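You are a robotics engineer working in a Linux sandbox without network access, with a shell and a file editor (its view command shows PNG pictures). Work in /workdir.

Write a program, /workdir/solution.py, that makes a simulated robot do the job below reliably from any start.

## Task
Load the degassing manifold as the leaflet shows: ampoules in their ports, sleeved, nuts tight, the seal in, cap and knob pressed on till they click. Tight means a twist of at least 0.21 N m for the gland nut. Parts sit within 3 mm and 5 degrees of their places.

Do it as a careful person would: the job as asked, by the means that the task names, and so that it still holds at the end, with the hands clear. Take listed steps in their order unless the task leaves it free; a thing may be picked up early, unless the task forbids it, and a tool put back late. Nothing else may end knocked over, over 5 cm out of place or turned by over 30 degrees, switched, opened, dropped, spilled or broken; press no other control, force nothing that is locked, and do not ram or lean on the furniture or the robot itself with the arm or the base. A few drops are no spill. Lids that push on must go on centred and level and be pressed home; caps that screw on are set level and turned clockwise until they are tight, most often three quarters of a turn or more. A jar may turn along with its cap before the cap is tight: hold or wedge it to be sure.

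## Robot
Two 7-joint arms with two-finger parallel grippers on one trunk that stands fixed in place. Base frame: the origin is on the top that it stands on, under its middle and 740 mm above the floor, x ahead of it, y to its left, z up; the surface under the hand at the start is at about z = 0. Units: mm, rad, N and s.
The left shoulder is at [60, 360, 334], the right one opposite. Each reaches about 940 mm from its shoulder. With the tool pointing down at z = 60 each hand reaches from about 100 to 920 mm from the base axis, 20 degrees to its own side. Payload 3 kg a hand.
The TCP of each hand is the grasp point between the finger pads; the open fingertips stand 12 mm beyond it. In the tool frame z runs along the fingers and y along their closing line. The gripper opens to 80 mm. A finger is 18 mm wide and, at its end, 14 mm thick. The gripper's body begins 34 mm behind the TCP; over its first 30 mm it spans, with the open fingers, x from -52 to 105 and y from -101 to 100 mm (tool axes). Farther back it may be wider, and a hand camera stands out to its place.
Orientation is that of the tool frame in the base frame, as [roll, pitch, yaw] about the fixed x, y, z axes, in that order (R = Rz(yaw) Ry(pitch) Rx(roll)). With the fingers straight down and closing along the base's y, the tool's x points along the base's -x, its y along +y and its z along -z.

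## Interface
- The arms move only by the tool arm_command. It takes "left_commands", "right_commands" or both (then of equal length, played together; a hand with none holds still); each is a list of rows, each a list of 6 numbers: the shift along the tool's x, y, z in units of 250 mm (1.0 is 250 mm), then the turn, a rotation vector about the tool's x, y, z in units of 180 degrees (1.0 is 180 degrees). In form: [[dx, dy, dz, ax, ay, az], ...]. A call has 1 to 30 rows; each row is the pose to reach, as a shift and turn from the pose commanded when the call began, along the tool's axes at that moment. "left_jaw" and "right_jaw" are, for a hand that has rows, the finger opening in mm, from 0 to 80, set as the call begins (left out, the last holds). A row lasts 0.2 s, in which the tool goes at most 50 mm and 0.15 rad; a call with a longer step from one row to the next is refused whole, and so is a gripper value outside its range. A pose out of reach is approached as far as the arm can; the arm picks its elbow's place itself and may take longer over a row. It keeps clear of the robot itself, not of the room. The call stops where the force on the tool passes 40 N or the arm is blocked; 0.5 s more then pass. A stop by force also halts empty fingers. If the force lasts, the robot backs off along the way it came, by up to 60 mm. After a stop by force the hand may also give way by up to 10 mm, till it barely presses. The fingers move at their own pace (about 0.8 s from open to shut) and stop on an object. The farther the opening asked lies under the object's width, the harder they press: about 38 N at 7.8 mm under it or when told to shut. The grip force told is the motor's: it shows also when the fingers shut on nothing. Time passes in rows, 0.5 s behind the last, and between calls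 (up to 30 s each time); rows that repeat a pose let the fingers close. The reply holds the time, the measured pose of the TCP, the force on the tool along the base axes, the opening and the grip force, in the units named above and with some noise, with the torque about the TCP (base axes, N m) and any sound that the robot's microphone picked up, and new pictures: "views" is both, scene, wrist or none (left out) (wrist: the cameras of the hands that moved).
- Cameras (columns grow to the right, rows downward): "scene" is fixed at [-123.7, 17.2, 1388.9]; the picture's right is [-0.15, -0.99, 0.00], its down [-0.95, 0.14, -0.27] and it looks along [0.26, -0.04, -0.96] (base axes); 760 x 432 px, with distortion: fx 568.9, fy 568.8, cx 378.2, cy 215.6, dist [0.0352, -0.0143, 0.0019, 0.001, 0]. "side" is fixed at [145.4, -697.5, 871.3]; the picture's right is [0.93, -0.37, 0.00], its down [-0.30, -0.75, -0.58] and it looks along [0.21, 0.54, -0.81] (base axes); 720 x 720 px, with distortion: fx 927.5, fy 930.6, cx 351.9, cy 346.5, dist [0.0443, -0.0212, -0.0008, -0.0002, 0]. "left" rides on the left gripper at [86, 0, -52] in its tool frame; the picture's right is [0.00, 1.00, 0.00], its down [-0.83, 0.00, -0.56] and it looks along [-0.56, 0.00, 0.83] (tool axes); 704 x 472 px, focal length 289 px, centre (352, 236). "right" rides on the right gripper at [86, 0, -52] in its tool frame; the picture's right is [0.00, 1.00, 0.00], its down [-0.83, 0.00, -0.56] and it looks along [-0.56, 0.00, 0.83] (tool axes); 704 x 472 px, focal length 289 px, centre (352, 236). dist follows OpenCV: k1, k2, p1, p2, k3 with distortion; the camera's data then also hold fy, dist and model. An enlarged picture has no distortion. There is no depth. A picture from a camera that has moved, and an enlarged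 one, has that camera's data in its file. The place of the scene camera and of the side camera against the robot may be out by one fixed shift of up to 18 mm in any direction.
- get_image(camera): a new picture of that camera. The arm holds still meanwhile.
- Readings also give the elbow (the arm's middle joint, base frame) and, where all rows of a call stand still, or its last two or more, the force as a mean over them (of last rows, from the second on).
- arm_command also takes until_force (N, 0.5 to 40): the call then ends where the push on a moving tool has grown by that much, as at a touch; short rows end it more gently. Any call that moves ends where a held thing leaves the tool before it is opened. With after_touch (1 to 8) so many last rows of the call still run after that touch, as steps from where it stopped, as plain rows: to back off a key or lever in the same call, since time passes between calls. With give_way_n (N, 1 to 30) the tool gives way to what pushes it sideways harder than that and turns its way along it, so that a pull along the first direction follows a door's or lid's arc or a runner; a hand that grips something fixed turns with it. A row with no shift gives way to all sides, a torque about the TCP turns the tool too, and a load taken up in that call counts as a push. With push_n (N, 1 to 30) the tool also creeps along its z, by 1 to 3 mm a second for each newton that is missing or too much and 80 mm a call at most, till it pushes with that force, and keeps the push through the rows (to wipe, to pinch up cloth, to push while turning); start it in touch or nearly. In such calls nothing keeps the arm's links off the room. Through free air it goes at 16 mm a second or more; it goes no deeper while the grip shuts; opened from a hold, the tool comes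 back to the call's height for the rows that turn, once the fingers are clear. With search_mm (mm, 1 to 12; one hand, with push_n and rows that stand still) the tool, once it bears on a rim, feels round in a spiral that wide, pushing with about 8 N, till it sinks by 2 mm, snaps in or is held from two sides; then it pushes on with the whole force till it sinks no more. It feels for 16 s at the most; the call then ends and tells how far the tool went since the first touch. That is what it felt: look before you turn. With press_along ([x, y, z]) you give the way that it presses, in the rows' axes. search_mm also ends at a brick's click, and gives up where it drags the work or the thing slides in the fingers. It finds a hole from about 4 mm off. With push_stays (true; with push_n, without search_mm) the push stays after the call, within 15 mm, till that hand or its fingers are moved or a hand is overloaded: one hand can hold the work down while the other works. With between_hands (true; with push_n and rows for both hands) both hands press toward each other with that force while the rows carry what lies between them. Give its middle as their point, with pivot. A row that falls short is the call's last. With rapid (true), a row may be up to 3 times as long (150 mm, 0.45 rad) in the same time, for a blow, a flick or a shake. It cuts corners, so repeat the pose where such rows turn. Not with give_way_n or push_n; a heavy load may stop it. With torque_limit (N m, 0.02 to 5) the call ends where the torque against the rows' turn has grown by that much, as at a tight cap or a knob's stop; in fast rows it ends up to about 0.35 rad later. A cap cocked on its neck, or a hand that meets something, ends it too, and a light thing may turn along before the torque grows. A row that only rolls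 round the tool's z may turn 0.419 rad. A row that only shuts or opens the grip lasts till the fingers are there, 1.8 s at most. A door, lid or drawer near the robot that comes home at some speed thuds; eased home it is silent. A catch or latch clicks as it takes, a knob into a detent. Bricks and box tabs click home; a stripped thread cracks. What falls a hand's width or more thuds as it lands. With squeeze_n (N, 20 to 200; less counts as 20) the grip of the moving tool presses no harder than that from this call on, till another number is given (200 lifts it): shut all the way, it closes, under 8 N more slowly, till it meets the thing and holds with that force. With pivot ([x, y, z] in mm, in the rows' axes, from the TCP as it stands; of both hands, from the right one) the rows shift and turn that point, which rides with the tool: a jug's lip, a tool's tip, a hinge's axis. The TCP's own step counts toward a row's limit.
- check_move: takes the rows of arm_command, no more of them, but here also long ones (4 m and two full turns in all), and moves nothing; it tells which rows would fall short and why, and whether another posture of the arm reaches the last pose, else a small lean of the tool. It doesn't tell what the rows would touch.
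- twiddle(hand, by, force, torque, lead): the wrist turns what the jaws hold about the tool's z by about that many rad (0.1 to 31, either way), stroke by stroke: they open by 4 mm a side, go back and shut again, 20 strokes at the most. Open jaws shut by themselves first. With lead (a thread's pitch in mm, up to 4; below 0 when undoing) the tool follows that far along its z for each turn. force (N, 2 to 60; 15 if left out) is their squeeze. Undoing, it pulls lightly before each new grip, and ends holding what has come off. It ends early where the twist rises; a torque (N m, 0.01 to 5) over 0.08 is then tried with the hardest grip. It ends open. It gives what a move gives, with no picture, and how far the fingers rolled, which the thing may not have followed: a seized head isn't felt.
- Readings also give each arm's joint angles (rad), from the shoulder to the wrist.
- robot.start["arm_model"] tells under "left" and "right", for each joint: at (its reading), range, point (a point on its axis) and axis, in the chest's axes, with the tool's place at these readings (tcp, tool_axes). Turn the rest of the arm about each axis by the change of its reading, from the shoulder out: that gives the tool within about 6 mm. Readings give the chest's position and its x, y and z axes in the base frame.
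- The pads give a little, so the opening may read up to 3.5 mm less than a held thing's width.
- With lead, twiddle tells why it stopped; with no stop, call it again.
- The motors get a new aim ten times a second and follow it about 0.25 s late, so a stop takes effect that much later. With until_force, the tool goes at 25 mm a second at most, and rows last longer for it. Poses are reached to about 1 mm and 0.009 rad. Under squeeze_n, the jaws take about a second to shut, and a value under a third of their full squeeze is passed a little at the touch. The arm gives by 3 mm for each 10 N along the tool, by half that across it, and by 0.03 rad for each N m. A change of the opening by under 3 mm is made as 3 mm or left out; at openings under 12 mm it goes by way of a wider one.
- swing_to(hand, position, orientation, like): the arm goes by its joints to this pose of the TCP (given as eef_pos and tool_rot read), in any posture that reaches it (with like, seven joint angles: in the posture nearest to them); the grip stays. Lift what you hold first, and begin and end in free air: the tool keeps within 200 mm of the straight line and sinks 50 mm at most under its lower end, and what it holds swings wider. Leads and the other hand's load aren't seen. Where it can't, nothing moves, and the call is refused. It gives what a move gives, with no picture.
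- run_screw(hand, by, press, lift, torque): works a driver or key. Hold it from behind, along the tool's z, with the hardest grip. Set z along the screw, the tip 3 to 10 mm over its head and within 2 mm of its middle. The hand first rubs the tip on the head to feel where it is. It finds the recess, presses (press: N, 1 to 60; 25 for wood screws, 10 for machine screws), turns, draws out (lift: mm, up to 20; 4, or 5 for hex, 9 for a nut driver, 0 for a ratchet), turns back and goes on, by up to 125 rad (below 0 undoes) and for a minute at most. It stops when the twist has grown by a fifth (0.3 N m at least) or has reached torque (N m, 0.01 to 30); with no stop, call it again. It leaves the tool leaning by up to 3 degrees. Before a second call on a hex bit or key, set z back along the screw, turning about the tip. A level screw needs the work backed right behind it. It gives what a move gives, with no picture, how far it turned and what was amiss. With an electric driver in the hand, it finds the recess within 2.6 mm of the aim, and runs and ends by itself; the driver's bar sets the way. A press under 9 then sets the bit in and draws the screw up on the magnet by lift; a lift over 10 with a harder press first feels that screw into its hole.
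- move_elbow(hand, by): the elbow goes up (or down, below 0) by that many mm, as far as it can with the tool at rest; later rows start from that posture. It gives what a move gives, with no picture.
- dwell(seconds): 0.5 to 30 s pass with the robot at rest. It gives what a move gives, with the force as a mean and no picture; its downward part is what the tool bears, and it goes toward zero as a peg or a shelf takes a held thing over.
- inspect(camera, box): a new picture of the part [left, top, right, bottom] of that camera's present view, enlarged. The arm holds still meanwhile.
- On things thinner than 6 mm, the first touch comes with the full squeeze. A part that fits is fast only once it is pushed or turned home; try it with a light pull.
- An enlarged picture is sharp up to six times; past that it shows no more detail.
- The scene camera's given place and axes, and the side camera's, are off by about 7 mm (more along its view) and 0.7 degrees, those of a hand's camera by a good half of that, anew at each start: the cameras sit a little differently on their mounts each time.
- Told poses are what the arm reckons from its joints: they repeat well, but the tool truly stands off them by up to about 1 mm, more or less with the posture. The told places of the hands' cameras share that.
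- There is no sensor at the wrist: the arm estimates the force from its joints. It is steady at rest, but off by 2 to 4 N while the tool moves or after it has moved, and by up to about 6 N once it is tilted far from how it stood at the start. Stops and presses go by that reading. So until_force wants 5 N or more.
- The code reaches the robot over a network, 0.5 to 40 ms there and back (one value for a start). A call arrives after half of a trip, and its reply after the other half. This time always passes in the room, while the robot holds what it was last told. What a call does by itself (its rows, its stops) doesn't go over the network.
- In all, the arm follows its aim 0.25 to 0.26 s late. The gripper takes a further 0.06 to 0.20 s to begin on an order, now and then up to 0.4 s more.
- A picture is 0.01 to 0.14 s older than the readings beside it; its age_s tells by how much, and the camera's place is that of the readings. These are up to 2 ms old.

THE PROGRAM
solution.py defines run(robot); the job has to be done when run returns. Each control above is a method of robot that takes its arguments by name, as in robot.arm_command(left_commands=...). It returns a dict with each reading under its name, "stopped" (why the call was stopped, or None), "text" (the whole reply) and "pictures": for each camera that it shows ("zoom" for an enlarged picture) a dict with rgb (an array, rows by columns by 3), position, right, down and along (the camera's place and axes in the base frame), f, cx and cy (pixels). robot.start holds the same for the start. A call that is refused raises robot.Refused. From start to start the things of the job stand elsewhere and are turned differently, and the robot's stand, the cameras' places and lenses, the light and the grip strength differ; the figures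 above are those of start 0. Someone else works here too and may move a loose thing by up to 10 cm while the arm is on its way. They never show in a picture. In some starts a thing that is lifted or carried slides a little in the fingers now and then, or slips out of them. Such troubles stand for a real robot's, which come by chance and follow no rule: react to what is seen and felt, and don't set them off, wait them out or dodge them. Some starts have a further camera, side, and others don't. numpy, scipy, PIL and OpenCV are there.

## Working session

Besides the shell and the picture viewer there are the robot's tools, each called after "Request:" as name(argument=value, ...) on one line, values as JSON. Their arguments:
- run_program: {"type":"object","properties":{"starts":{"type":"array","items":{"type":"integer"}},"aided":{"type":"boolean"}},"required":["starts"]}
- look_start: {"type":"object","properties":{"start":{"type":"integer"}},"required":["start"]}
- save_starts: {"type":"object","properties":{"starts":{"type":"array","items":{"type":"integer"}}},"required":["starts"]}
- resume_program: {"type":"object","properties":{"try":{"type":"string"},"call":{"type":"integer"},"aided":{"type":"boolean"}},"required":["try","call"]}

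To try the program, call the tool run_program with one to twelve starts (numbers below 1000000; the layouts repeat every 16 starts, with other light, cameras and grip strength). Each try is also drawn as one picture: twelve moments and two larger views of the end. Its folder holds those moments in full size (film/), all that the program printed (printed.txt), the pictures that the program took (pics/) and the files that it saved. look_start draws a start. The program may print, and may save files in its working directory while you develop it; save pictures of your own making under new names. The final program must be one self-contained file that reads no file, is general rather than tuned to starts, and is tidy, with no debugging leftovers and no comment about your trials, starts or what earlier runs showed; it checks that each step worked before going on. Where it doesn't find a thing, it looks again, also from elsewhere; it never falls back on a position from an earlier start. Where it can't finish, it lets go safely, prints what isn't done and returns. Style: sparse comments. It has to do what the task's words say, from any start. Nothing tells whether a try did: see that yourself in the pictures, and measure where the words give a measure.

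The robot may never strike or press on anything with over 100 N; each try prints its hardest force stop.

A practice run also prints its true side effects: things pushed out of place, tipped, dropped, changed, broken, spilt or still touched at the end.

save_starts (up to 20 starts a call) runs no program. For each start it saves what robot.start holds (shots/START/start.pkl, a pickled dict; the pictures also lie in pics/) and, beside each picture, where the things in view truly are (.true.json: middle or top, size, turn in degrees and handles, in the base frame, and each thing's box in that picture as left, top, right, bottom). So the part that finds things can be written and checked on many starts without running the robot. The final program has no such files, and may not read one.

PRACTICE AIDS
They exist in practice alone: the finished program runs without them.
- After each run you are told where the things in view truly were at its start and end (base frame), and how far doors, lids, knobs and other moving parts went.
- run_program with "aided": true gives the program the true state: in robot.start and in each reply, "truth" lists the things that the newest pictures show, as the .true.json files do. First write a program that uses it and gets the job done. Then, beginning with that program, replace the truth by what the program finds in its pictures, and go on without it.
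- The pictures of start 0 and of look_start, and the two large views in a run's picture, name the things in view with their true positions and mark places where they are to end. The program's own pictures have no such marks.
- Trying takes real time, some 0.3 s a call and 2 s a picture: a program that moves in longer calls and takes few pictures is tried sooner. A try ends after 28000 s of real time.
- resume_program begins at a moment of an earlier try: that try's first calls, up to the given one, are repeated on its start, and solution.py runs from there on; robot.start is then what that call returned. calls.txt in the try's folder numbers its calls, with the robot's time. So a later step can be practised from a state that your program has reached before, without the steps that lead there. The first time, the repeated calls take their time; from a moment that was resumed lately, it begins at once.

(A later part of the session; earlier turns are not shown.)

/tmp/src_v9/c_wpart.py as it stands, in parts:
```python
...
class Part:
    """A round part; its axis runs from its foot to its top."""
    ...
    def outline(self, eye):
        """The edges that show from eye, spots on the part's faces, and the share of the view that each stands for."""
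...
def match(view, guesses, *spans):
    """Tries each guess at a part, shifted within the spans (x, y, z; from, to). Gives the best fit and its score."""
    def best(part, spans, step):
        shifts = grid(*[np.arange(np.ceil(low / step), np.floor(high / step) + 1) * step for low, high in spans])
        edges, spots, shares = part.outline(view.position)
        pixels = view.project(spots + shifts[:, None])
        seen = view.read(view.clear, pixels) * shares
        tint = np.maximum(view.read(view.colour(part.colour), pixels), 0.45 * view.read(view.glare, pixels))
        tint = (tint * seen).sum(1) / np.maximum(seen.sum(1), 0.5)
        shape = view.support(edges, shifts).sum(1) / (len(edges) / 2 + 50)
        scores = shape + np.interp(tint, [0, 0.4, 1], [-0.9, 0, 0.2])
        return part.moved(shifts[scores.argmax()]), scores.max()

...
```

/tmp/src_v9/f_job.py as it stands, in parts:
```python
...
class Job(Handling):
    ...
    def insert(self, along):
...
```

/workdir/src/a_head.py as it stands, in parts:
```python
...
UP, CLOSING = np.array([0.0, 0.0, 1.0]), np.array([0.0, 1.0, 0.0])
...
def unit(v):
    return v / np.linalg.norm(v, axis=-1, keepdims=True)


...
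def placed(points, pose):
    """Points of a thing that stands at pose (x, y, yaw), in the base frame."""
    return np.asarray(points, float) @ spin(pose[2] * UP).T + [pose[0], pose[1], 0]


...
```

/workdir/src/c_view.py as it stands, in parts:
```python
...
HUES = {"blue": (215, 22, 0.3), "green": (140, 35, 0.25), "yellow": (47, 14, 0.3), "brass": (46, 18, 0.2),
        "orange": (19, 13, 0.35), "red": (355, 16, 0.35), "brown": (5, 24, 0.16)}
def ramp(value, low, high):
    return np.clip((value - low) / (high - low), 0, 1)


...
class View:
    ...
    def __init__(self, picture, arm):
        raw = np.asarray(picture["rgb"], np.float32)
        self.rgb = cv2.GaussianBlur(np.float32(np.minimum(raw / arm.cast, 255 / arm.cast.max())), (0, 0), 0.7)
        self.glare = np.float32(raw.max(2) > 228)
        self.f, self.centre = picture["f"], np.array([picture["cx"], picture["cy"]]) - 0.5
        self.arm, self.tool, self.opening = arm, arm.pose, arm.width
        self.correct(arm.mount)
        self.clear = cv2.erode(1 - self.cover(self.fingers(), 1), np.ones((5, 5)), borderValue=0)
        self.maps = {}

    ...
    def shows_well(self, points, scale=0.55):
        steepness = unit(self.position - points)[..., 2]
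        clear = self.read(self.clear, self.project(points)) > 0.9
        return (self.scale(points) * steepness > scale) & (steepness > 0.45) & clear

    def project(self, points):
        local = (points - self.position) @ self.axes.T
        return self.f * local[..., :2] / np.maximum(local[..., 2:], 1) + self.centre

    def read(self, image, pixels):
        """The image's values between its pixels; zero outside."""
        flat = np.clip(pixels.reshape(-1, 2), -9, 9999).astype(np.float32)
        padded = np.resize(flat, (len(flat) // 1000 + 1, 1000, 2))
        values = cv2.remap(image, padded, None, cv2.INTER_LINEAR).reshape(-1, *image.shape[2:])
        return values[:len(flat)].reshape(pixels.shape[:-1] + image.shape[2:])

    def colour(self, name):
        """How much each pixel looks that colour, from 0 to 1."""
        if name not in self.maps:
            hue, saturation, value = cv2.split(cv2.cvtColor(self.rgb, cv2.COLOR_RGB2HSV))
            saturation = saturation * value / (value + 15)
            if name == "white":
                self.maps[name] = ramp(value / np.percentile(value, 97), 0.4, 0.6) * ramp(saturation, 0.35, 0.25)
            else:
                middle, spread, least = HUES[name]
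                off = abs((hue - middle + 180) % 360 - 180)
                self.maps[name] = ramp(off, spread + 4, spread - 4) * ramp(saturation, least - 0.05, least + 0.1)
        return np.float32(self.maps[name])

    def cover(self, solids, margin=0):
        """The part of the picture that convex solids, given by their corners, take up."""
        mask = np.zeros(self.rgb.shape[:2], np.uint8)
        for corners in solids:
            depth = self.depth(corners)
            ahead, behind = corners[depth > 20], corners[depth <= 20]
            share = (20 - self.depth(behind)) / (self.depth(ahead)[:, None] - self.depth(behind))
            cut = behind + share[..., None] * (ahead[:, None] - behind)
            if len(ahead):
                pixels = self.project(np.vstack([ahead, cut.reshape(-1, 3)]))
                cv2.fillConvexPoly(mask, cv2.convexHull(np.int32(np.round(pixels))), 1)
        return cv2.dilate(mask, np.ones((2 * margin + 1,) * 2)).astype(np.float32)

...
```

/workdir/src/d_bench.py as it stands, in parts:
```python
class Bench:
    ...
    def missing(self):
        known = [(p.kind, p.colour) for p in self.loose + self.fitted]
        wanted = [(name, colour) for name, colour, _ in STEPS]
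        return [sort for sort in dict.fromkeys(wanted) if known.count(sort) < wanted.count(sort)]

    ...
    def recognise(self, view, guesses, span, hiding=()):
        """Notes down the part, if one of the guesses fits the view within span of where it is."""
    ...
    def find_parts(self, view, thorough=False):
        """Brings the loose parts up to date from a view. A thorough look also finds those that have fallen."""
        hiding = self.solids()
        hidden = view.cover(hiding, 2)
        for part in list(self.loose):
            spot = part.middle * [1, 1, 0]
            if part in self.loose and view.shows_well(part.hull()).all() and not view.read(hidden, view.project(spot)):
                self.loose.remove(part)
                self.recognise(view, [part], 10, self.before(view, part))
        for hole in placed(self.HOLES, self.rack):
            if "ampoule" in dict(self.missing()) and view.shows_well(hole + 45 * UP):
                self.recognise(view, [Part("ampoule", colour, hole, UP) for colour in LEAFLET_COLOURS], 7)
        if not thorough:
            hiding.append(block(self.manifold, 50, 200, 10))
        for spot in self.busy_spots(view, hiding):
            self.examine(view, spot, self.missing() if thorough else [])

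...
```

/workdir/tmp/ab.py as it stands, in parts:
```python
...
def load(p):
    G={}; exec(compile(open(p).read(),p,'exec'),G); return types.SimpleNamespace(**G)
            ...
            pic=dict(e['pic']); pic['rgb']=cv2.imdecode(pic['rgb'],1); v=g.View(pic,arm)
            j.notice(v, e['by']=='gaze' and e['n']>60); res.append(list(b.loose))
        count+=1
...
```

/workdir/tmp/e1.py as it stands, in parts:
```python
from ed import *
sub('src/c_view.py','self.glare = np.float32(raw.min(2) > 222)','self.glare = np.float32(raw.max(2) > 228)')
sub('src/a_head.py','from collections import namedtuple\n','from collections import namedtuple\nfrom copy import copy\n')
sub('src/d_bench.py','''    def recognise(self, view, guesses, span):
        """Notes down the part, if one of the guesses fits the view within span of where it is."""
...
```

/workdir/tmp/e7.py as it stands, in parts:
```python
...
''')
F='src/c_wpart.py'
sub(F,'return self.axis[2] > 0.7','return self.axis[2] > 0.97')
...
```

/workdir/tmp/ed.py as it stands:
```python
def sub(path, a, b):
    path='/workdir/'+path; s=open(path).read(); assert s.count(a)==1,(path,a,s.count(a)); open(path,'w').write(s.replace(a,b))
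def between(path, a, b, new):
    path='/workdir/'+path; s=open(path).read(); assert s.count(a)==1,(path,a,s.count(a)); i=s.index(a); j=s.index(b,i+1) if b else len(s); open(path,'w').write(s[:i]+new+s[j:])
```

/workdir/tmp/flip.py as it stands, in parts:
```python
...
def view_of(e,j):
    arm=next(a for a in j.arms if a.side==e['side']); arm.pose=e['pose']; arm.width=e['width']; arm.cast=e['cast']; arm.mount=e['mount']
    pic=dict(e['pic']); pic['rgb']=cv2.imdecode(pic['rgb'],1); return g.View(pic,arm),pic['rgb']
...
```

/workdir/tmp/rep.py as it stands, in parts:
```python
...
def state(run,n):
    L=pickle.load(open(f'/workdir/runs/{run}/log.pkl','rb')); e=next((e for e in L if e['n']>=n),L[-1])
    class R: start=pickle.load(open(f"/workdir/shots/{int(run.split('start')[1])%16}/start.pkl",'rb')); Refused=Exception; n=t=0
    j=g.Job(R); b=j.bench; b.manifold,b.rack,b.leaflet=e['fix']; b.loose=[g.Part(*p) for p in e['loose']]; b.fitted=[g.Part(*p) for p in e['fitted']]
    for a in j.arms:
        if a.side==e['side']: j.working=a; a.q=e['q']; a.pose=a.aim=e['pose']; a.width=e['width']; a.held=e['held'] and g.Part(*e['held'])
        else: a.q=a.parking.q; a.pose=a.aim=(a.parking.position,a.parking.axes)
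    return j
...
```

```bash
cat /tmp/ab_a.txt /tmp/ab_b.txt | cut -c1-260
```

```text
055_start256 views 22 16
055_start260 37 gaze OLD [] NEW [(<blue cap [149.7  84.6   0. ] [0. 0. 1.]>, True)]
055_start260 76 gaze OLD [] NEW [(<orange knob [ 212.7 -303.2    0. ] [0. 0. 1.]>, True)]
055_start260 82 approach OLD [] NEW [(<orange knob [ 212.5 -303.3    0. ] [0. 0. 1.]>, True)]
055_start260 88 approach OLD [] NEW [(<orange knob [ 213.  -303.3    0. ] [0. 0. 1.]>, True)]
055_start260 94 approach OLD [] NEW [(<orange knob [ 213.1 -303.     0. ] [0. 0. 1.]>, True)]
055_start260 97 gaze OLD [] NEW [(<orange knob [ 212.5 -303.6    0. ] [0. 0. 1.]>, True)]
055_start260 103 approach OLD [] NEW [(<orange knob [ 212.8 -303.2    0. ] [0. 0. 1.]>, True)]
055_start260 109 approach OLD [] NEW [(<orange knob [ 212.5 -303.2    0. ] [0. 0. 1.]>, True)]
055_start260 115 approach OLD [] NEW [(<orange knob [ 212.8 -303.4    0. ] [0. 0. 1.]>, True)]
055_start260 121 approach OLD [] NEW [(<orange knob [ 212.2 -303.7    0. ] [0. 0. 1.]>, True)]
055_start260 124 gaze OLD [] NEW [(<orange knob [ 213.2 -303.2    0. ] [0. 0. 1.]>, True)]
055_start260 178 gaze OLD [] NEW [(<orange knob [368.4 207.4  11.7] [ 0.   -0.78  0.62]>, False)]
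055_start260 199 gaze OLD [] NEW [(<orange knob [ 213.1 -303.6    0. ] [0. 0. 1.]>, True)]
055_start260 205 approach OLD [] NEW [(<orange knob [ 213.2 -303.5    0. ] [0. 0. 1.]>, True)]
055_start260 208 gaze OLD [] NEW [(<orange knob [ 212.5 -303.5    0. ] [0. 0. 1.]>, True)]
055_start260 214 approach OLD [] NEW [(<orange knob [ 213.1 -303.6    0. ] [0. 0. 1.]>, True)]
055_start260 217 gaze OLD [] NEW [(<orange knob [ 212.9 -303.1    0. ] [0. 0. 1.]>, True)]
055_start260 231 approach OLD [] NEW [(<orange knob [ 213.2 -303.5    0. ] [0. 0. 1.]>, True)]
055_start260 234 gaze OLD [] NEW [(<orange knob [ 212.4 -303.4    0. ] [0. 0. 1.]>, True)]
055_start260 243 approach OLD [] NEW [(<orange knob [ 212.9 -303.1    0. ] [0. 0. 1.]>, True)]
055_start260 249 gaze OLD [] NEW [(<orange knob [ 212.4 -303.6    0. ] [0. 0. 1.]>, True)]
055_start260 252 gaze OLD [] NEW [(<orange knob [ 303.5 -217.7   21.7] [0.03 0.78 0.62]>, False)]
055_start260 256 approach OLD [] NEW [(<orange knob [ 213.3 -303.5    0. ] [0. 0. 1.]>, True)]
055_start260 266 approach OLD [] NEW [(<orange knob [ 213.2 -302.9    0. ] [0. 0. 1.]>, True)]
055_start260 272 gaze OLD [] NEW [(<orange knob [ 212.6 -303.4    0. ] [0. 0. 1.]>, True)]
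055_start259 views 32 75
055_start261 views 21 14
055_start264 33 scan OLD [] NEW [(<blue cap [211.   92.3   0. ] [0. 0. 1.]>, True)]
055_start264 views 23 19
055_start280 views 22 18
055_start290 20 scan OLD [(<green ampoule [350.   83.4   0. ] [0. 0. 1.]>, False)] NEW [(<green ampoule [356.9  87.7   0. ] [0. 0. 1.]>, False)]
055_start290 47 gaze OLD [(<green ampoule [350.   83.4   0. ] [0. 0. 1.]>, False)] NEW [(<yellow ampoule [355.8  86.4   0. ] [0. 0. 1.]>, False)]
055_start290 99 gaze OLD [(<green ampoule [350.   83.4   0. ] [0. 0. 1.]>, False)] NEW [(<yellow ampoule [357.3  88.2   0. ] [0. 0. 1.]>, False)]
055_start290 105 gaze OLD [(<green ampoule [350.   83.4   0. ] [0. 0. 1.]>, False)] NEW [(<yellow ampoule [356.6  87.7   0. ] [0. 0. 1.]>, False)]
055_start290 108 gaze OLD [(<green ampoule [350.   83.4   0. ] [0. 0. 1.]>, False)] NEW [(<yellow ampoule [358.1  88.    0. ] [0. 0. 1.]>, False)]
055_start290 182 gaze OLD [(<green ampoule [350.   83.4   0. ] [0. 0. 1.]>, False)] NEW [(<yellow ampoule [357.1  87.8   0. ] [0. 0. 1.]>, False)]
055_start290 185 gaze OLD [(<green ampoule [350.   83.4   0. ] [0. 0. 1.]>, False)] NEW [(<yellow ampoule [356.9  87.6   0. ] [0. 0. 1.]>, False)]
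055_start290 188 gaze OLD [(<green ampoule [350.   83.4   0. ] [0. 0. 1.]>, False)] NEW [(<yellow ampoule [356.6  88.1   0. ] [0. 0. 1.]>, False)]
055_start290 194 gaze OLD [(<green ampoule [350.   83.4   0. ] [0. 0. 1.]>, False)] NEW [(<yellow ampoule [356.7  87.6   0. ] [0. 0. 1.]>, False)]
055_start290 295 gaze OLD [(<green ampoule [350.   83.4   0. ] [0. 0. 1.]>, False)] NEW [(<yellow ampoule [356.9  87.2   0. ] [0. 0. 1.]>, False)]
055_start290 298 gaze OLD [(<green ampoule [350.   83.4   0. ] [0. 0. 1.]>, False)] NEW [(<yellow ampoule [357.   87.2   0. ] [0. 0. 1.]>, False)]
055_start290 301 gaze OLD [(<green ampoule [350.   83.4   0. ] [0. 0. 1.]>, False)] NEW [(<yellow ampoule [356.3  87.    0. ] [0. 0. 1.]>, False)]
055_start290 304 gaze OLD [(<green ampoule [350.   83.4   0. ] [0. 0. 1.]>, False)] NEW [(<yellow ampoule [356.7  87.3   0. ] [0. 0. 1.]>, False)]
055_start290 315 gaze OLD [(<green ampoule [350.   83.4   0. ] [0. 0. 1.]>, False)] NEW [(<yellow ampoule [356.7  87.9   0. ] [0. 0. 1.]>, False)]
055_start290 321 gaze OLD [(<green ampoule [350.   83.4   0. ] [0. 0. 1.]>, False)] NEW [(<yellow ampoule [356.7  87.5   0. ] [0. 0. 1.]>, False)]
055_start290 324 gaze OLD [(<green ampoule [350.   83.4   0. ] [0. 0. 1.]>, False)] NEW [(<yellow ampoule [356.9  87.7   0. ] [0. 0. 1.]>, False)]
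055_start290 327 gaze OLD [(<green ampoule [350.   83.4   0. ] [0. 0. 1.]>, False)] NEW [(<yellow ampoule [357.7  87.8   0. ] [0. 0. 1.]>, False)]
055_start290 333 gaze OLD [(<green ampoule [350.   83.4   0. ] [0. 0. 1.]>, False)] NEW [(<yellow ampoule [356.7  87.7   0. ] [0. 0. 1.]>, False)]
055_start290 341 gaze OLD [(<green ampoule [350.   83.4   0. ] [0. 0. 1.]>, False)] NEW [(<yellow ampoule [355.7  86.8   0. ] [0. 0. 1.]>, False)]
```

```bash
cd /workdir && cat > tmp/ph.py <<'EOF'
import sys,glob; sys.path.insert(0,'/workdir/tmp')
from flip import *
run='055_start260'; L=pickle.load(open(f'/workdir/runs/{run}/log.pkl','rb')); j=state(run,100); tiles=[]
for n,foot,ax in ((178,[368.4,207.4,11.7],[0,-.78,.62]),(252,[303.5,-217.7,21.7],[.03,.78,.62])):
    e=next(e for e in L if e['n']==n); v,rgb=view_of(e,j); p=g.Part('knob','orange',np.array(foot),g.unit(np.array(ax)))
    q,s=g.match(v,[p],(-2,2),(-2,2),(0,0)); ed,spots,sh=q.outline(v.position); print(s,(v.read(np.float32(rgb),v.project(spots))*sh[:,None]).sum(0))
    x,y=v.project(p.middle).astype(int); R=40; im=cv2.resize(cv2.copyMakeBorder(rgb,400,400,400,400,0)[y+400-R:y+400+R,x+400-R:x+400+R],(400,400))[...,::-1].copy()
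    for a,b in (v.project(ed[:,:3])-[x-R,y-R])*5: cv2.circle(im,(int(a),int(b)),2,(0,0,255),-1)
    tiles.append(im)
cv2.imwrite('/workdir/tmp/o.png',np.hstack(tiles))
for n in (88,94,97,205,109,103):
    e=next(e for e in L if e['n']==n); v,rgb=view_of(e,j); x,y=v.project(np.array([213,-303,18.6])).astype(int); print(n,rgb[y-2:y+3,x-2:x+3].mean((0,1)),e['cast'])
EOF
python3 tmp/ph.py; tail -n 5 /tmp/ab_a.txt /tmp/ab_b.txt | cut -c1-200
```

```text
0.7193216288030068 [ 85.96 148.89 238.47]
0.5963516956859123 [ 80.63 159.07 240.82]
88 [254.72 218.8  156.48] [1.05 1.   0.95]
94 [254.32 238.96 198.84] [1.05 1.   0.95]
97 [253.88 253.84 212.4 ] [1.05 1.   0.95]
205 [254.16 247.48 173.36] [1.05 1.   0.95]
109 [254.08 254.04 213.48] [1.05 1.   0.95]
103 [254.68 204.88 143.24] [1.05 1.   0.95]
==> /tmp/ab_a.txt <==
055_start260 256 approach OLD [] NEW [(<orange knob [ 213.3 -303.5    0. ] [0. 0. 1.]>, True)]
055_start260 266 approach OLD [] NEW [(<orange knob [ 213.2 -302.9    0. ] [0. 0. 1.]>, True)]
055_start260 272 gaze OLD [] NEW [(<orange knob [ 212.6 -303.4    0. ] [0. 0. 1.]>, True)]
055_start260 views 78 581
055_start262 views 24 21

==> /tmp/ab_b.txt <==
055_start290 321 gaze OLD [(<green ampoule [350.   83.4   0. ] [0. 0. 1.]>, False)] NEW [(<yellow ampoule [356.7  87.5   0. ] [0. 0. 1.]>, False)]
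055_start290 324 gaze OLD [(<green ampoule [350.   83.4   0. ] [0. 0. 1.]>, False)] NEW [(<yellow ampoule [356.9  87.7   0. ] [0. 0. 1.]>, False)]
055_start290 327 gaze OLD [(<green ampoule [350.   83.4   0. ] [0. 0. 1.]>, False)] NEW [(<yellow ampoule [357.7  87.8   0. ] [0. 0. 1.]>, False)]
055_start290 333 gaze OLD [(<green ampoule [350.   83.4   0. ] [0. 0. 1.]>, False)] NEW [(<yellow ampoule [356.7  87.7   0. ] [0. 0. 1.]>, False)]
055_start290 341 gaze OLD [(<green ampoule [350.   83.4   0. ] [0. 0. 1.]>, False)] NEW [(<yellow ampoule [355.7  86.8   0. ] [0. 0. 1.]>, False)]
```

View /workdir/tmp/o.png

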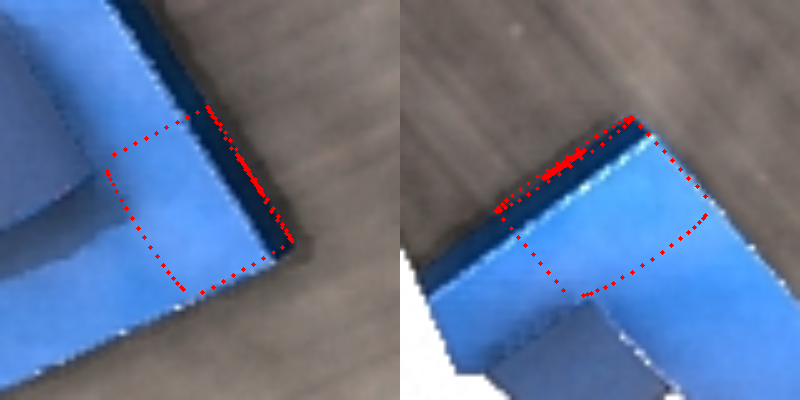

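```bash
cd /workdir && kill -- -$(cat /tmp/bash_jobs.1000/fe98ebdf6f1f/pid) 2>/dev/null; cat > tmp/e2.py <<'EOF'
from ed import *
sub('src/c_view.py','''        self.glare = np.float32(raw.max(2) > 228)
''','''        self.blown, self.clipped, self.glare_credit = raw.min(2) > 222, raw.max(2) > 240, 0.45
''')
between('src/c_view.py','    def colour(self, name):','    def cover(self','''    def colour(self, name, credit=0.0):
        """How much each pixel looks that colour, from 0 to 1; at least credit where glare may have washed it out."""
        if (name, credit) not in self.maps:
            hue, saturation, value = cv2.split(cv2.cvtColor(self.rgb, cv2.COLOR_RGB2HSV))
            saturation, glare = saturation * value / (value + 15), self.blown
            if name == "white":
                likeness = ramp(value / np.percentile(value, 97), 0.4, 0.6) * ramp(saturation, 0.35, 0.25)
            else:
                middle, spread, least = HUES[name]
                off = abs((hue - middle + 180) % 360 - 180)
                likeness = ramp(off, spread + 4, spread - 4) * ramp(saturation, least - 0.05, least + 0.1)
                glare = glare | self.clipped & (off < 55) & (saturation < 0.5)
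            self.maps[name, credit] = np.float32(np.maximum(likeness, credit * glare))
        return self.maps[name, credit]

''')
sub('src/c_wpart.py','''        tint = np.maximum(view.read(view.colour(part.colour), pixels), 0.45 * view.read(view.glare, pixels))
''','''        tint = view.read(view.colour(part.colour, view.glare_credit), pixels)
''')
sub('src/d_bench.py','''        for hole in placed(self.HOLES, self.rack):
            if "ampoule" in dict(self.missing()) and view.shows_well(hole + 45 * UP):
                self.recognise(view, [''','''        # The ampoules differ in nothing but colour.
        strict = copy(view)
        strict.glare_credit = 0.0
        for hole in placed(self.HOLES, self.rack):
            if "ampoule" in dict(self.missing()) and view.shows_well(hole + 45 * UP):
                self.recognise(strict, [''')
EOF
cd tmp && python3 e2.py && cd .. && grep -n "glare" src/*.py && bash dev/build.sh log && sed -i "s/j.notice(v, e\['by'\]=='gaze' and e\['n'\]>60)/j.notice(v, e['by']=='gaze' and e['n'] in (178,252))/" tmp/ab.py && A=$(ls runs | grep -E '^05[135]_' | awk 'NR%2==1'); B=$(ls runs | grep -E '^05[135]_' | awk 'NR%2==0'); export OMP_NUM_THREADS=1 OPENBLAS_NUM_THREADS=1
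(timeout 560 python3 tmp/ab.py $A > /tmp/ab_a.txt 2>&1 &  timeout 560 python3 tmp/ab.py $B > /tmp/ab_b.txt 2>&1; wait); cat /tmp/ab_a.txt /tmp/ab_b.txt | grep -v "290 .* gaze OLD \[(<green" | cut -c1-260
```

```text
src/c_view.py:24:        self.blown, self.clipped, self.glare_credit = raw.min(2) > 222, raw.max(2) > 240, 0.45
src/c_view.py:61:        """How much each pixel looks that colour, from 0 to 1; at least credit where glare may have washed it out."""
src/c_view.py:64:            saturation, glare = saturation * value / (value + 15), self.blown
src/c_view.py:71:                glare = glare | self.clipped & (off < 55) & (saturation < 0.5)
src/c_view.py:72:            self.maps[name, credit] = np.float32(np.maximum(likeness, credit * glare))
src/c_wpart.py:103:        tint = view.read(view.colour(part.colour, view.glare_credit), pixels)
src/d_bench.py:222:        strict.glare_credit = 0.0
1810 solution.py
051_start240 20 scan OLD [] NEW [(<orange knob [ 185.1 -142.8    0. ] [0. 0. 1.]>, True)]
051_start240 views 23 16
051_start242 views 29 17
051_start244 views 24 16
051_start246 views 20 15
051_start249 views 25 14
051_start251 views 19 14
053_start248 views 25 21
053_start254 views 28 22
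053_start257 views 25 18
053_start263 views 25 19
053_start266 views 32 21
053_start281 views 25 17
055_start256 views 22 17
055_start260 37 gaze OLD [] NEW [(<blue cap [149.7  84.6   0. ] [0. 0. 1.]>, True)]
055_start260 76 gaze OLD [] NEW [(<orange knob [ 212.7 -303.1    0. ] [0. 0. 1.]>, True)]
055_start260 82 approach OLD [] NEW [(<orange knob [ 212.5 -303.3    0. ] [0. 0. 1.]>, True)]
055_start260 88 approach OLD [] NEW [(<orange knob [ 213.  -303.3    0. ] [0. 0. 1.]>, True)]
055_start260 94 approach OLD [] NEW [(<orange knob [ 213.1 -303.     0. ] [0. 0. 1.]>, True)]
055_start260 97 gaze OLD [] NEW [(<orange knob [ 212.5 -303.6    0. ] [0. 0. 1.]>, True)]
055_start260 103 approach OLD [] NEW [(<orange knob [ 212.8 -303.2    0. ] [0. 0. 1.]>, True)]
055_start260 109 approach OLD [] NEW [(<orange knob [ 212.5 -303.2    0. ] [0. 0. 1.]>, True)]
055_start260 115 approach OLD [] NEW [(<orange knob [ 212.8 -303.4    0. ] [0. 0. 1.]>, True)]
055_start260 121 approach OLD [] NEW [(<orange knob [ 212.2 -303.7    0. ] [0. 0. 1.]>, True)]
055_start260 124 gaze OLD [] NEW [(<orange knob [ 213.2 -303.2    0. ] [0. 0. 1.]>, True)]
055_start260 199 gaze OLD [] NEW [(<orange knob [ 213.1 -303.6    0. ] [0. 0. 1.]>, True)]
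055_start260 205 approach OLD [] NEW [(<orange knob [ 213.2 -303.5    0. ] [0. 0. 1.]>, True)]
055_start260 208 gaze OLD [] NEW [(<orange knob [ 212.4 -303.6    0. ] [0. 0. 1.]>, True)]
055_start260 214 approach OLD [] NEW [(<orange knob [ 213.1 -303.6    0. ] [0. 0. 1.]>, True)]
055_start260 217 gaze OLD [] NEW [(<orange knob [ 212.9 -303.1    0. ] [0. 0. 1.]>, True)]
055_start260 231 approach OLD [] NEW [(<orange knob [ 213.2 -303.5    0. ] [0. 0. 1.]>, True)]
055_start260 234 gaze OLD [] NEW [(<orange knob [ 212.4 -303.4    0. ] [0. 0. 1.]>, True)]
055_start260 243 approach OLD [] NEW [(<orange knob [ 212.9 -303.1    0. ] [0. 0. 1.]>, True)]
055_start260 249 gaze OLD [] NEW [(<orange knob [ 212.4 -303.6    0. ] [0. 0. 1.]>, True)]
055_start260 256 approach OLD [] NEW [(<orange knob [ 213.3 -303.5    0. ] [0. 0. 1.]>, True)]
055_start260 266 approach OLD [] NEW [(<orange knob [ 213.2 -302.9    0. ] [0. 0. 1.]>, True)]
055_start260 272 gaze OLD [] NEW [(<orange knob [ 212.6 -303.3    0. ] [0. 0. 1.]>, True)]
055_start260 views 78 134
055_start262 views 24 16
055_start268 views 24 17
055_start284 views 27 19
055_start296 33 scan OLD [] NEW [(<blue cap [208.1  93.3   0. ] [0. 0. 1.]>, True)]
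055_start296 views 23 19
051_start241 views 23 18
051_start243 views 20 12
051_start245 views 22 14
051_start247 views 26 22
051_start250 views 30 18
051_start253 views 21 14
053_start252 views 26 20
053_start255 33 scan OLD [] NEW [(<blue cap [187.  117.2   0. ] [0. 0. 1.]>, True)]
053_start255 views 24 17
053_start258 views 45 33
053_start265 views 25 15
053_start274 views 29 17
053_start282 views 30 21
055_start259 views 32 31
055_start261 views 21 14
055_start264 33 scan OLD [] NEW [(<blue cap [211.   92.3   0. ] [0. 0. 1.]>, True)]
055_start264 views 23 17
055_start280 views 22 13
055_start290 20 scan OLD [(<green ampoule [350.   83.4   0. ] [0. 0. 1.]>, False)] NEW []
055_start290 views 122 100
055_start298 views 31 22
```

```bash
cd /workdir && echo 259; grep -v swing runs/055_start259/out.txt | grep -E "MISHAP|== load|free|put|draw" | cut -c1-200 | head -40; echo 296;  grep -B6 -A4 -E "held up" runs/055_start296/out.txt | cut -c1-330; grep -E "verify|seated" runs/055_start296/out.txt | cut -c1-120 | head -16; echo 298; grep -E "verify|seated|MISHAP" runs/055_start298/out.txt | cut -c1-120
```

```text
259
149 267.4 free <brass nut [ 246.3 -322.1    0. ] [0. 0. 1.]> <left cost 1.4 at [ 246. -322.   75.] z [ 0.  0. -1.] y [-0.26 -0.97  0.  ] open 46.0>
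167 298.3 put <brass nut [ 210.8 -225.2    0. ] [0. 0. 1.]> <left cost 0.9 at [ 211. -225.   75.] z [ 0.  0. -1.] y [ 1. -0.  0.] open 46.8>
167 298.3 free <white sleeve [234.4 386.6   0. ] [0. 0. 1.]> <right cost 2.0 at [236. 386.  71.] z [-0.27  0.11 -0.96] y [-0.38 -0.92  0.  ] open 36.0>
186 333.1 put <white sleeve [185.8 174.8   0. ] [0. 0. 1.]> <right cost 0.8 at [188. 175.  71.] z [-0.29 -0.08 -0.96] y [ 0.26 -0.97  0.  ] open 36.0>
186 333.1 == load ampoule green 93 0 cpu 489.5
206 359.6 == load ampoule red 31 0 cpu 491.2
225 380.6 == load ampoule yellow -31 0 cpu 492.4
244 403.1 == load ampoule blue -93 0 cpu 493.7
264 428.1 == load sleeve white 93 0 cpu 494.9
285 456.8 == load sleeve white 31 0 cpu 496.8
303 482.8 == load sleeve white -31 0 cpu 498.5
323 507.0 == load sleeve white -93 0 cpu 500.0
343 534.4 == load nut brass 93 0 cpu 501.5
399 616.8 == load nut brass 31 0 cpu 503.5
458 699.9 == load nut brass -31 0 cpu 505.5
462 704.3 MISHAP load 0 the nut has been moved
462 704.3 == load nut brass -31 1 cpu 506.4
520 785.2 == load nut brass -93 0 cpu 508.2
577 865.5 == load seal brown 155 0 cpu 509.8
596 889.8 == load cap blue 155 0 cpu 510.8
616 914.6 == load knob orange -155 0 cpu 511.9
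296
484 697.2 picked <brown seal [ 0.1 -0.  16.5] [ 0.  0. -1.]> 27.0
485 699.4   swing True left [334. 156. 100.] [ 0.64 -0.05  0.    2.91  0.    0.28 -0.15]
488 701.4 aim <brown seal [-0.3 -0.2 16.4] [ 0.  0. -1.]> [335.87   1.12   0.  ] [-0.46 -0.07 -0.09]
490 704.5 seated [-0.26  0.03 54.91] [-2.1, 0.2, 0.4] False
491 FORCE arm_command ['stopped in row 1 (left hand): the force on the tool passed its limit at 40 N (the readings are from after the stop); the commanded pose is now the measured one'] [336.  156.3  70. ] [ 0.5   0.09  0.12  2.88 -0.05  0.17 -0.11] [-0.9 -0.5  0.4] goal 0
491 705.2 arm_command ['stopped in row 1 (left hand): the force on the tool passed its limit a']
491 705.2 MISHAP load 0 the left arm was held up
492 706.1 == load seal brown 155 1 cpu 43.7
493 706.1 verify 1.127475529906004
493 706.1 == load cap blue 155 0 cpu 43.9
494 709.2   swing True left [370. 330. 550.] [ 0.1  -0.72  0.    2.16  0.    1.7   0.1 ]
91 141.6 seated [ 0.03  0.3  38.03] [0.0, -0.8, 3.2] False
94 143.9 verify 0.9441239784810589
110 163.4 seated [ 0.03  0.43 38.23] [0.7, -0.8, 1.5] False
113 165.5 verify 0.9406146490887701
129 184.0 seated [-0.13  0.04 38.39] [-1.2, -2.5, 1.2] False
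132 186.1 verify 0.9326788254427228
149 209.2 seated [ 0.27 -0.41 38.08] [-0.9, -0.2, -0.8] False
152 211.2 verify 0.9313813371395623
170 238.5 seated [-0.13  0.55 54.18] [-0.3, -1.0, 4.0] False
173 241.0 verify 0.4944018840789795
189 261.9 seated [ 0.4   0.75 53.52] [0.4, -0.8, 2.2] False
192 264.4 verify 0.4792256474494934
209 287.3 seated [ 0.47  0.69 53.96] [0.8, 0.1, 2.6] False
212 289.5 verify 0.530677834051878
227 313.9 seated [-0.39  0.27 54.18] [0.2, -1.5, 3.9] False
230 316.2 verify 0.6220788776874542
298
21 23.0 MISHAP calibrate 0 there is no place to look from
74 113.9 MISHAP clear_corners 0 the right arm cannot get there
144 242.6 seated [-0.11  0.41 38.06] [-0.1, -0.7, 3.1] False
147 244.6 verify 0.9421038737153236
164 263.9 seated [ 0.18  0.47 38.1 ] [-0.2, -0.9, 1.9] False
167 266.0 verify 0.9578985550163537
183 284.1 seated [-0.23  0.5  38.14] [-1.0, -0.8, 3.4] False
186 286.1 verify 0.960325318756032
202 304.6 seated [ 0.31  0.3  38.12] [0.0, 0.5, 1.4] False
205 306.7 verify 0.7490608378046655
221 331.3 seated [ 0.44  0.67 53.76] [0.0, -0.1, 2.0] False
224 333.5 verify 0.5341517150402069
241 357.3 seated [-0.03  0.38 54.01] [0.1, 1.0, 2.2] False
244 359.5 verify 0.7151892231516179
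278 412.0 seated [ 0.05  0.31 53.75] [-0.2, -0.8, 1.3] False
281 414.2 verify 0.7730684399604797
285 421.3 MISHAP load 0 the sleeve is out of reach
320 475.5 seated [ 0.04  0.16 53.78] [0.0, -1.6, 1.5] False
323 477.8 verify 0.6559133648872375
339 501.3 seated [-0.22 -0.16 51.93] [-0.8, -0.2, 3.2] False
413 586.3 verify 0.8452876197672249
430 609.6 seated [-0.12  0.1  52.08] [0.0, -0.1, 2.8] False
475 670.9 verify 0.7949624012844888
509 723.3 seated [ 0.33 -0.32 51.54] [-0.1, -0.7, 2.1] False
558 786.7 verify 0.7529125864409629
592 836.5 seated [ 0.33  0.6  51.91] [-0.9, -0.2, 2.1] False
641 899.4 verify 0.8280121375721723
658 925.5 seated [ 0.03  0.62 53.44] [-0.4, -0.2, 2.8] False
661 927.5 verify 1.120153271893451
697 984.6 seated [-0.98 -0.15 47.83] [-1.2, -3.8, 3.3] True
700 987.1 verify 0.9499971906814982
716 1008.9 seated [-0.7   0.38 51.47] [-0.6, 0.1, 2.6] True
719 1010.9 verify 0.9171550418823311
```

```bash
cd /workdir && grep -v swing runs/055_start259/out.txt | cut -c1-200 | head -24; sed -n '488,494p' runs/055_start296/calls.txt | cut -c1-300; grep -c . runs/055_start296/calls.txt; grep -h FORCE runs/05[135]_*/out.txt | cut -c1-60,170-400 | head -40
```

```text
34 40.0 gaze [78.33 74.85 12.  ] 280 [('nut', 'brass')]
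37 45.4 gaze [ 530.45 -318.79   12.  ] 280 [('nut', 'brass')]
40 51.2 gaze [ -73.24 -103.94   12.  ] 280 [('nut', 'brass')]
40 51.2 gaze [-40.   195.73  12.  ] 280 [('nut', 'brass')]
42 86.4 gaze [615.22 352.89  12.  ] 280 [('nut', 'brass')]
46 96.2 gaze [ 671.   -297.15   12.  ] 280 [('nut', 'brass')]
50 105.1 gaze [-90.62 112.97  12.  ] 280 [('nut', 'brass')]
50 105.1 gaze [ -93.16 -213.84   12.  ] 280 [('nut', 'brass')]
55 127.2 gaze [-106.    261.85   12.  ] 280 [('nut', 'brass')]
88 135.1 gaze [122.08 511.92  12.  ] 280 [('nut', 'brass')]
88 135.1 gaze [266.88 538.6   12.  ] 280 [('nut', 'brass')]
88 135.1 gaze [ 210.   -531.22   12.  ] 280 [('nut', 'brass')]
88 135.1 gaze [  53.33 -520.15   12.  ] 280 [('nut', 'brass')]
88 135.1 gaze [ 343.33 -553.49   12.  ] 280 [('nut', 'brass')]
94 175.6 gaze [-110.    399.85   12.  ] 280 [('nut', 'brass')]
132 198.0 gaze [370.   559.85  12.  ] 280 [('nut', 'brass')]
132 198.0 gaze [-24.78 522.89  12.  ] 280 [('nut', 'brass')]
132 198.0 gaze [130.   559.85  12.  ] 280 [('nut', 'brass')]
132 198.0 gaze [ -48.26 -538.41   12.  ] 280 [('nut', 'brass')]
132 198.0 gaze [-101.11  524.29   12.  ] 280 [('nut', 'brass')]
132 198.0 survey [335.8   -0.15  -0.  ] [456.71  -0.35   0.  ] [534.79  -1.71   0.  ] [array([ 1.28,  4.61, -5.97, -0.  ,  0.  ,  0.  ]), array([-2.63, -0.13, -3.99, -0.01, -0.  , -0.  ])] [<yellow am
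132 198.0 gaze [360.13  -0.15  12.  ] 280 [('nut', 'brass')]
132 198.0 gaze [209.35  -0.15  12.  ] 280 [('nut', 'brass')]
132 198.0 gaze [ 380.29 -174.72   12.  ] 280 [('nut', 'brass')]
488 701.4 s arm_command
489 703.2 s arm_command
490 704.5 s arm_command
491 705.2 s arm_command
492 706.1 s arm_command
493 706.2 s inspect
494 709.2 s swing_to
534
282 FORCE arm_command ['stopped in row 2 (left hand): the foe measured one'] [285.8  43.5  72.1] [ 0.77  0.16  0.16  2.75 -0.1   0.24 -1.5 ] [-2.1  2.9 -0.1] goal 0
383 FORCE arm_command ['stopped in row 2 (left hand): the foe measured one'] [335.1 -29.8  72.5] [ 0.75  0.32  0.18  2.46 -0.16  0.37 -1.93] [-0.7 -2.5  0.4] goal 0
455 FORCE arm_command ['stopped in row 2 (left hand): the foe measured one'] [335.   57.4  72.2] [ 0.76  0.19  0.07  2.68 -0.05  0.27 -1.26] [-1.9  1.8  0.6] goal 0
367 FORCE arm_command ['stopped in row 2 (right hand): the fhe measured one'] [ 335.6 -169.4   72.1] [-0.08  0.08  0.61  2.91 -0.28  0.17 -2.67] [-1.6 -2.1  3.5] goal 0
368 FORCE arm_command ['stopped in row 2 (right hand): the fhe measured one'] [ 335.8 -169.4   71.8] [-0.06  0.08  0.58  2.9  -0.27  0.17 -2.52] [-0.7 -0.8  4.1] goal 0
374 FORCE arm_command ['stopped in row 2 (right hand): the fhe measured one'] [ 335.7 -169.2   71. ] [ 0.25  0.07  0.32  2.91 -0.12  0.17 -0.54] [ 0.2  0.1 -1.5] goal 0
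457 FORCE arm_command ['stopped in row 2 (left hand): the foe measured one'] [ 334.4 -230.8   71.4] [ 1.46  0.71 -0.35  1.79  0.36  0.7   0.86] [-1.4  0.9  1.1] goal 0
478 FORCE arm_command ['stopped in row 2 (right hand): the fhe measured one'] [286.  218.1  71. ] [ 1.23  0.6  -0.03  1.94  0.04  0.6  -0.8 ] [-0.2 -2.   2. ] goal 0
452 FORCE arm_command ['stopped in row 3 (left hand): the foe measured one'] [336.6 154.3  70.3] [ 0.71  0.09 -0.06  2.88  0.04  0.17 -0.43] [-0.8  0.2 -0.5] goal 0
246 FORCE arm_command ['stopped in row 5 (right hand): the fhe measured one'] [336.4  91.8  70.8] [ 1.02  0.41  0.01  2.29 -0.01  0.44 -0.8 ] [0.4 1.  0.3] goal 0
381 FORCE arm_command ['stopped in row 2 (right hand): the fhe measured one'] [336.4 230.2  71.1] [ 1.07  0.68  0.06  1.8  -0.05  0.67 -1.18] [0.5 0.  2.1] goal 0
368 FORCE arm_command ['stopped in row 2 (right hand): the fhe measured one'] [ 335.4 -169.2   72.1] [ 0.13  0.07  0.42  2.91 -0.19  0.17 -1.35] [-0.6  0.  -0.3] goal 0
369 FORCE arm_command ['stopped in row 2 (right hand): the fhe measured one'] [ 335.4 -169.7   72.2] [ 0.18  0.07  0.38  2.91 -0.16  0.17 -1.02] [-0.2 -0.3  1.9] goal 0
611 FORCE arm_command ['stopped in row 27 (left hand): the fhe measured one'] [ 333.9 -356.1   84.6] [ 1.18  1.01  0.04  1.13 -0.04  1.   -0.61] [-0.3 -1.6  1.7] goal 0
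425 FORCE arm_command ['stopped in row 2 (left hand): the foe measured one'] [285.6 119.7  72.2] [ 0.3   0.06  0.46  2.92 -0.18  0.16 -2.57] [-2.3  1.9  7.5] goal 0
370 FORCE arm_command ['stopped in row 2 (right hand): the fhe measured one'] [ 334.7 -169.1   72. ] [-0.06  0.08  0.59  2.91 -0.26  0.18 -2.62] [-0.5  1.5  0.4] goal 0
373 FORCE arm_command ['stopped in row 2 (right hand): the fhe measured one'] [ 334.9 -169.1   72. ] [ 0.07  0.07  0.48  2.91 -0.19  0.17 -1.79] [0.3 1.2 0.9] goal 0
374 FORCE arm_command ['stopped in row 2 (right hand): the fhe measured one'] [ 334.9 -169.2   72. ] [ 0.11  0.07  0.45  2.91 -0.18  0.17 -1.56] [0.4 0.8 1.8] goal 0
337 FORCE arm_command ['stopped in row 2 (left hand): the foe measured one'] [286.  -18.2  72.2] [ 1.19  0.25 -0.14  2.58  0.11  0.31 -0.45] [-0.3 -0.3  1.1] goal 0
453 FORCE arm_command ['stopped in row 2 (left hand): the foe measured one'] [335.7  31.2  71.9] [ 0.86  0.23  0.01  2.62 -0.02  0.3  -1.51] [ 0.  -0.7 -1.6] goal 0
381 FORCE arm_command ['stopped in row 2 (right hand): the fhe measured one'] [336.2 117.3  72. ] [ 1.09  0.46 -0.04  2.21  0.05  0.48 -0.76] [-1.2 -2.7 -1.3] goal 0
275 FORCE arm_command ['stopped in row 2 (left hand): the foe measured one'] [335.9  93.4  72.5] [ 0.15  0.18  0.53  2.75 -0.38  0.25 -2.68] [-0.5 -0.8 -0.5] goal 0
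445 FORCE arm_command ['stopped in row 2 (left hand): the foe measured one'] [334.2 168.7  72. ] [ 0.21  0.07  0.36  2.91 -0.13  0.17 -1.78] [-0.7  0.9 -1.3] goal 0
446 FORCE arm_command ['stopped in row 2 (left hand): the foe measured one'] [333.2 168.7  72.1] [ 0.18  0.07  0.39  2.92 -0.15  0.17 -2.01] [-1.9 -0.3 -1.3] goal 0
447 FORCE arm_command ['stopped in row 2 (left hand): the foe measured one'] [333.1 168.9  72.1] [ 0.15  0.07  0.41  2.92 -0.16  0.17 -2.17] [-3.1  0.  -0.5] goal 0
527 FORCE arm_command ['stopped in row 2 (left hand): the foe measured one'] [334.7 107.8  72.1] [ 1.02  0.13 -0.24  2.8   0.13  0.21  0.36] [ 0.4 -0.1 -1.4] goal 0
282 FORCE arm_command ['stopped in row 2 (right hand): the fhe measured one'] [336.   93.5  72.4] [ 0.8   0.42  0.21  2.28 -0.19  0.46 -1.48] [-0.1 -1.5  1.8] goal 0
471 FORCE arm_command ['stopped in row 2 (left hand): the foe measured one'] [334.  -91.   72.3] [ 0.92  0.41  0.1   2.29 -0.09  0.44 -1.45] [-1.3  0.1 -0.3] goal 0
491 FORCE arm_command ['stopped in row 1 (left hand): the foe measured one'] [336.  156.3  70. ] [ 0.5   0.09  0.12  2.88 -0.05  0.17 -0.11] [-0.9 -0.5  0.4] goal 0
```

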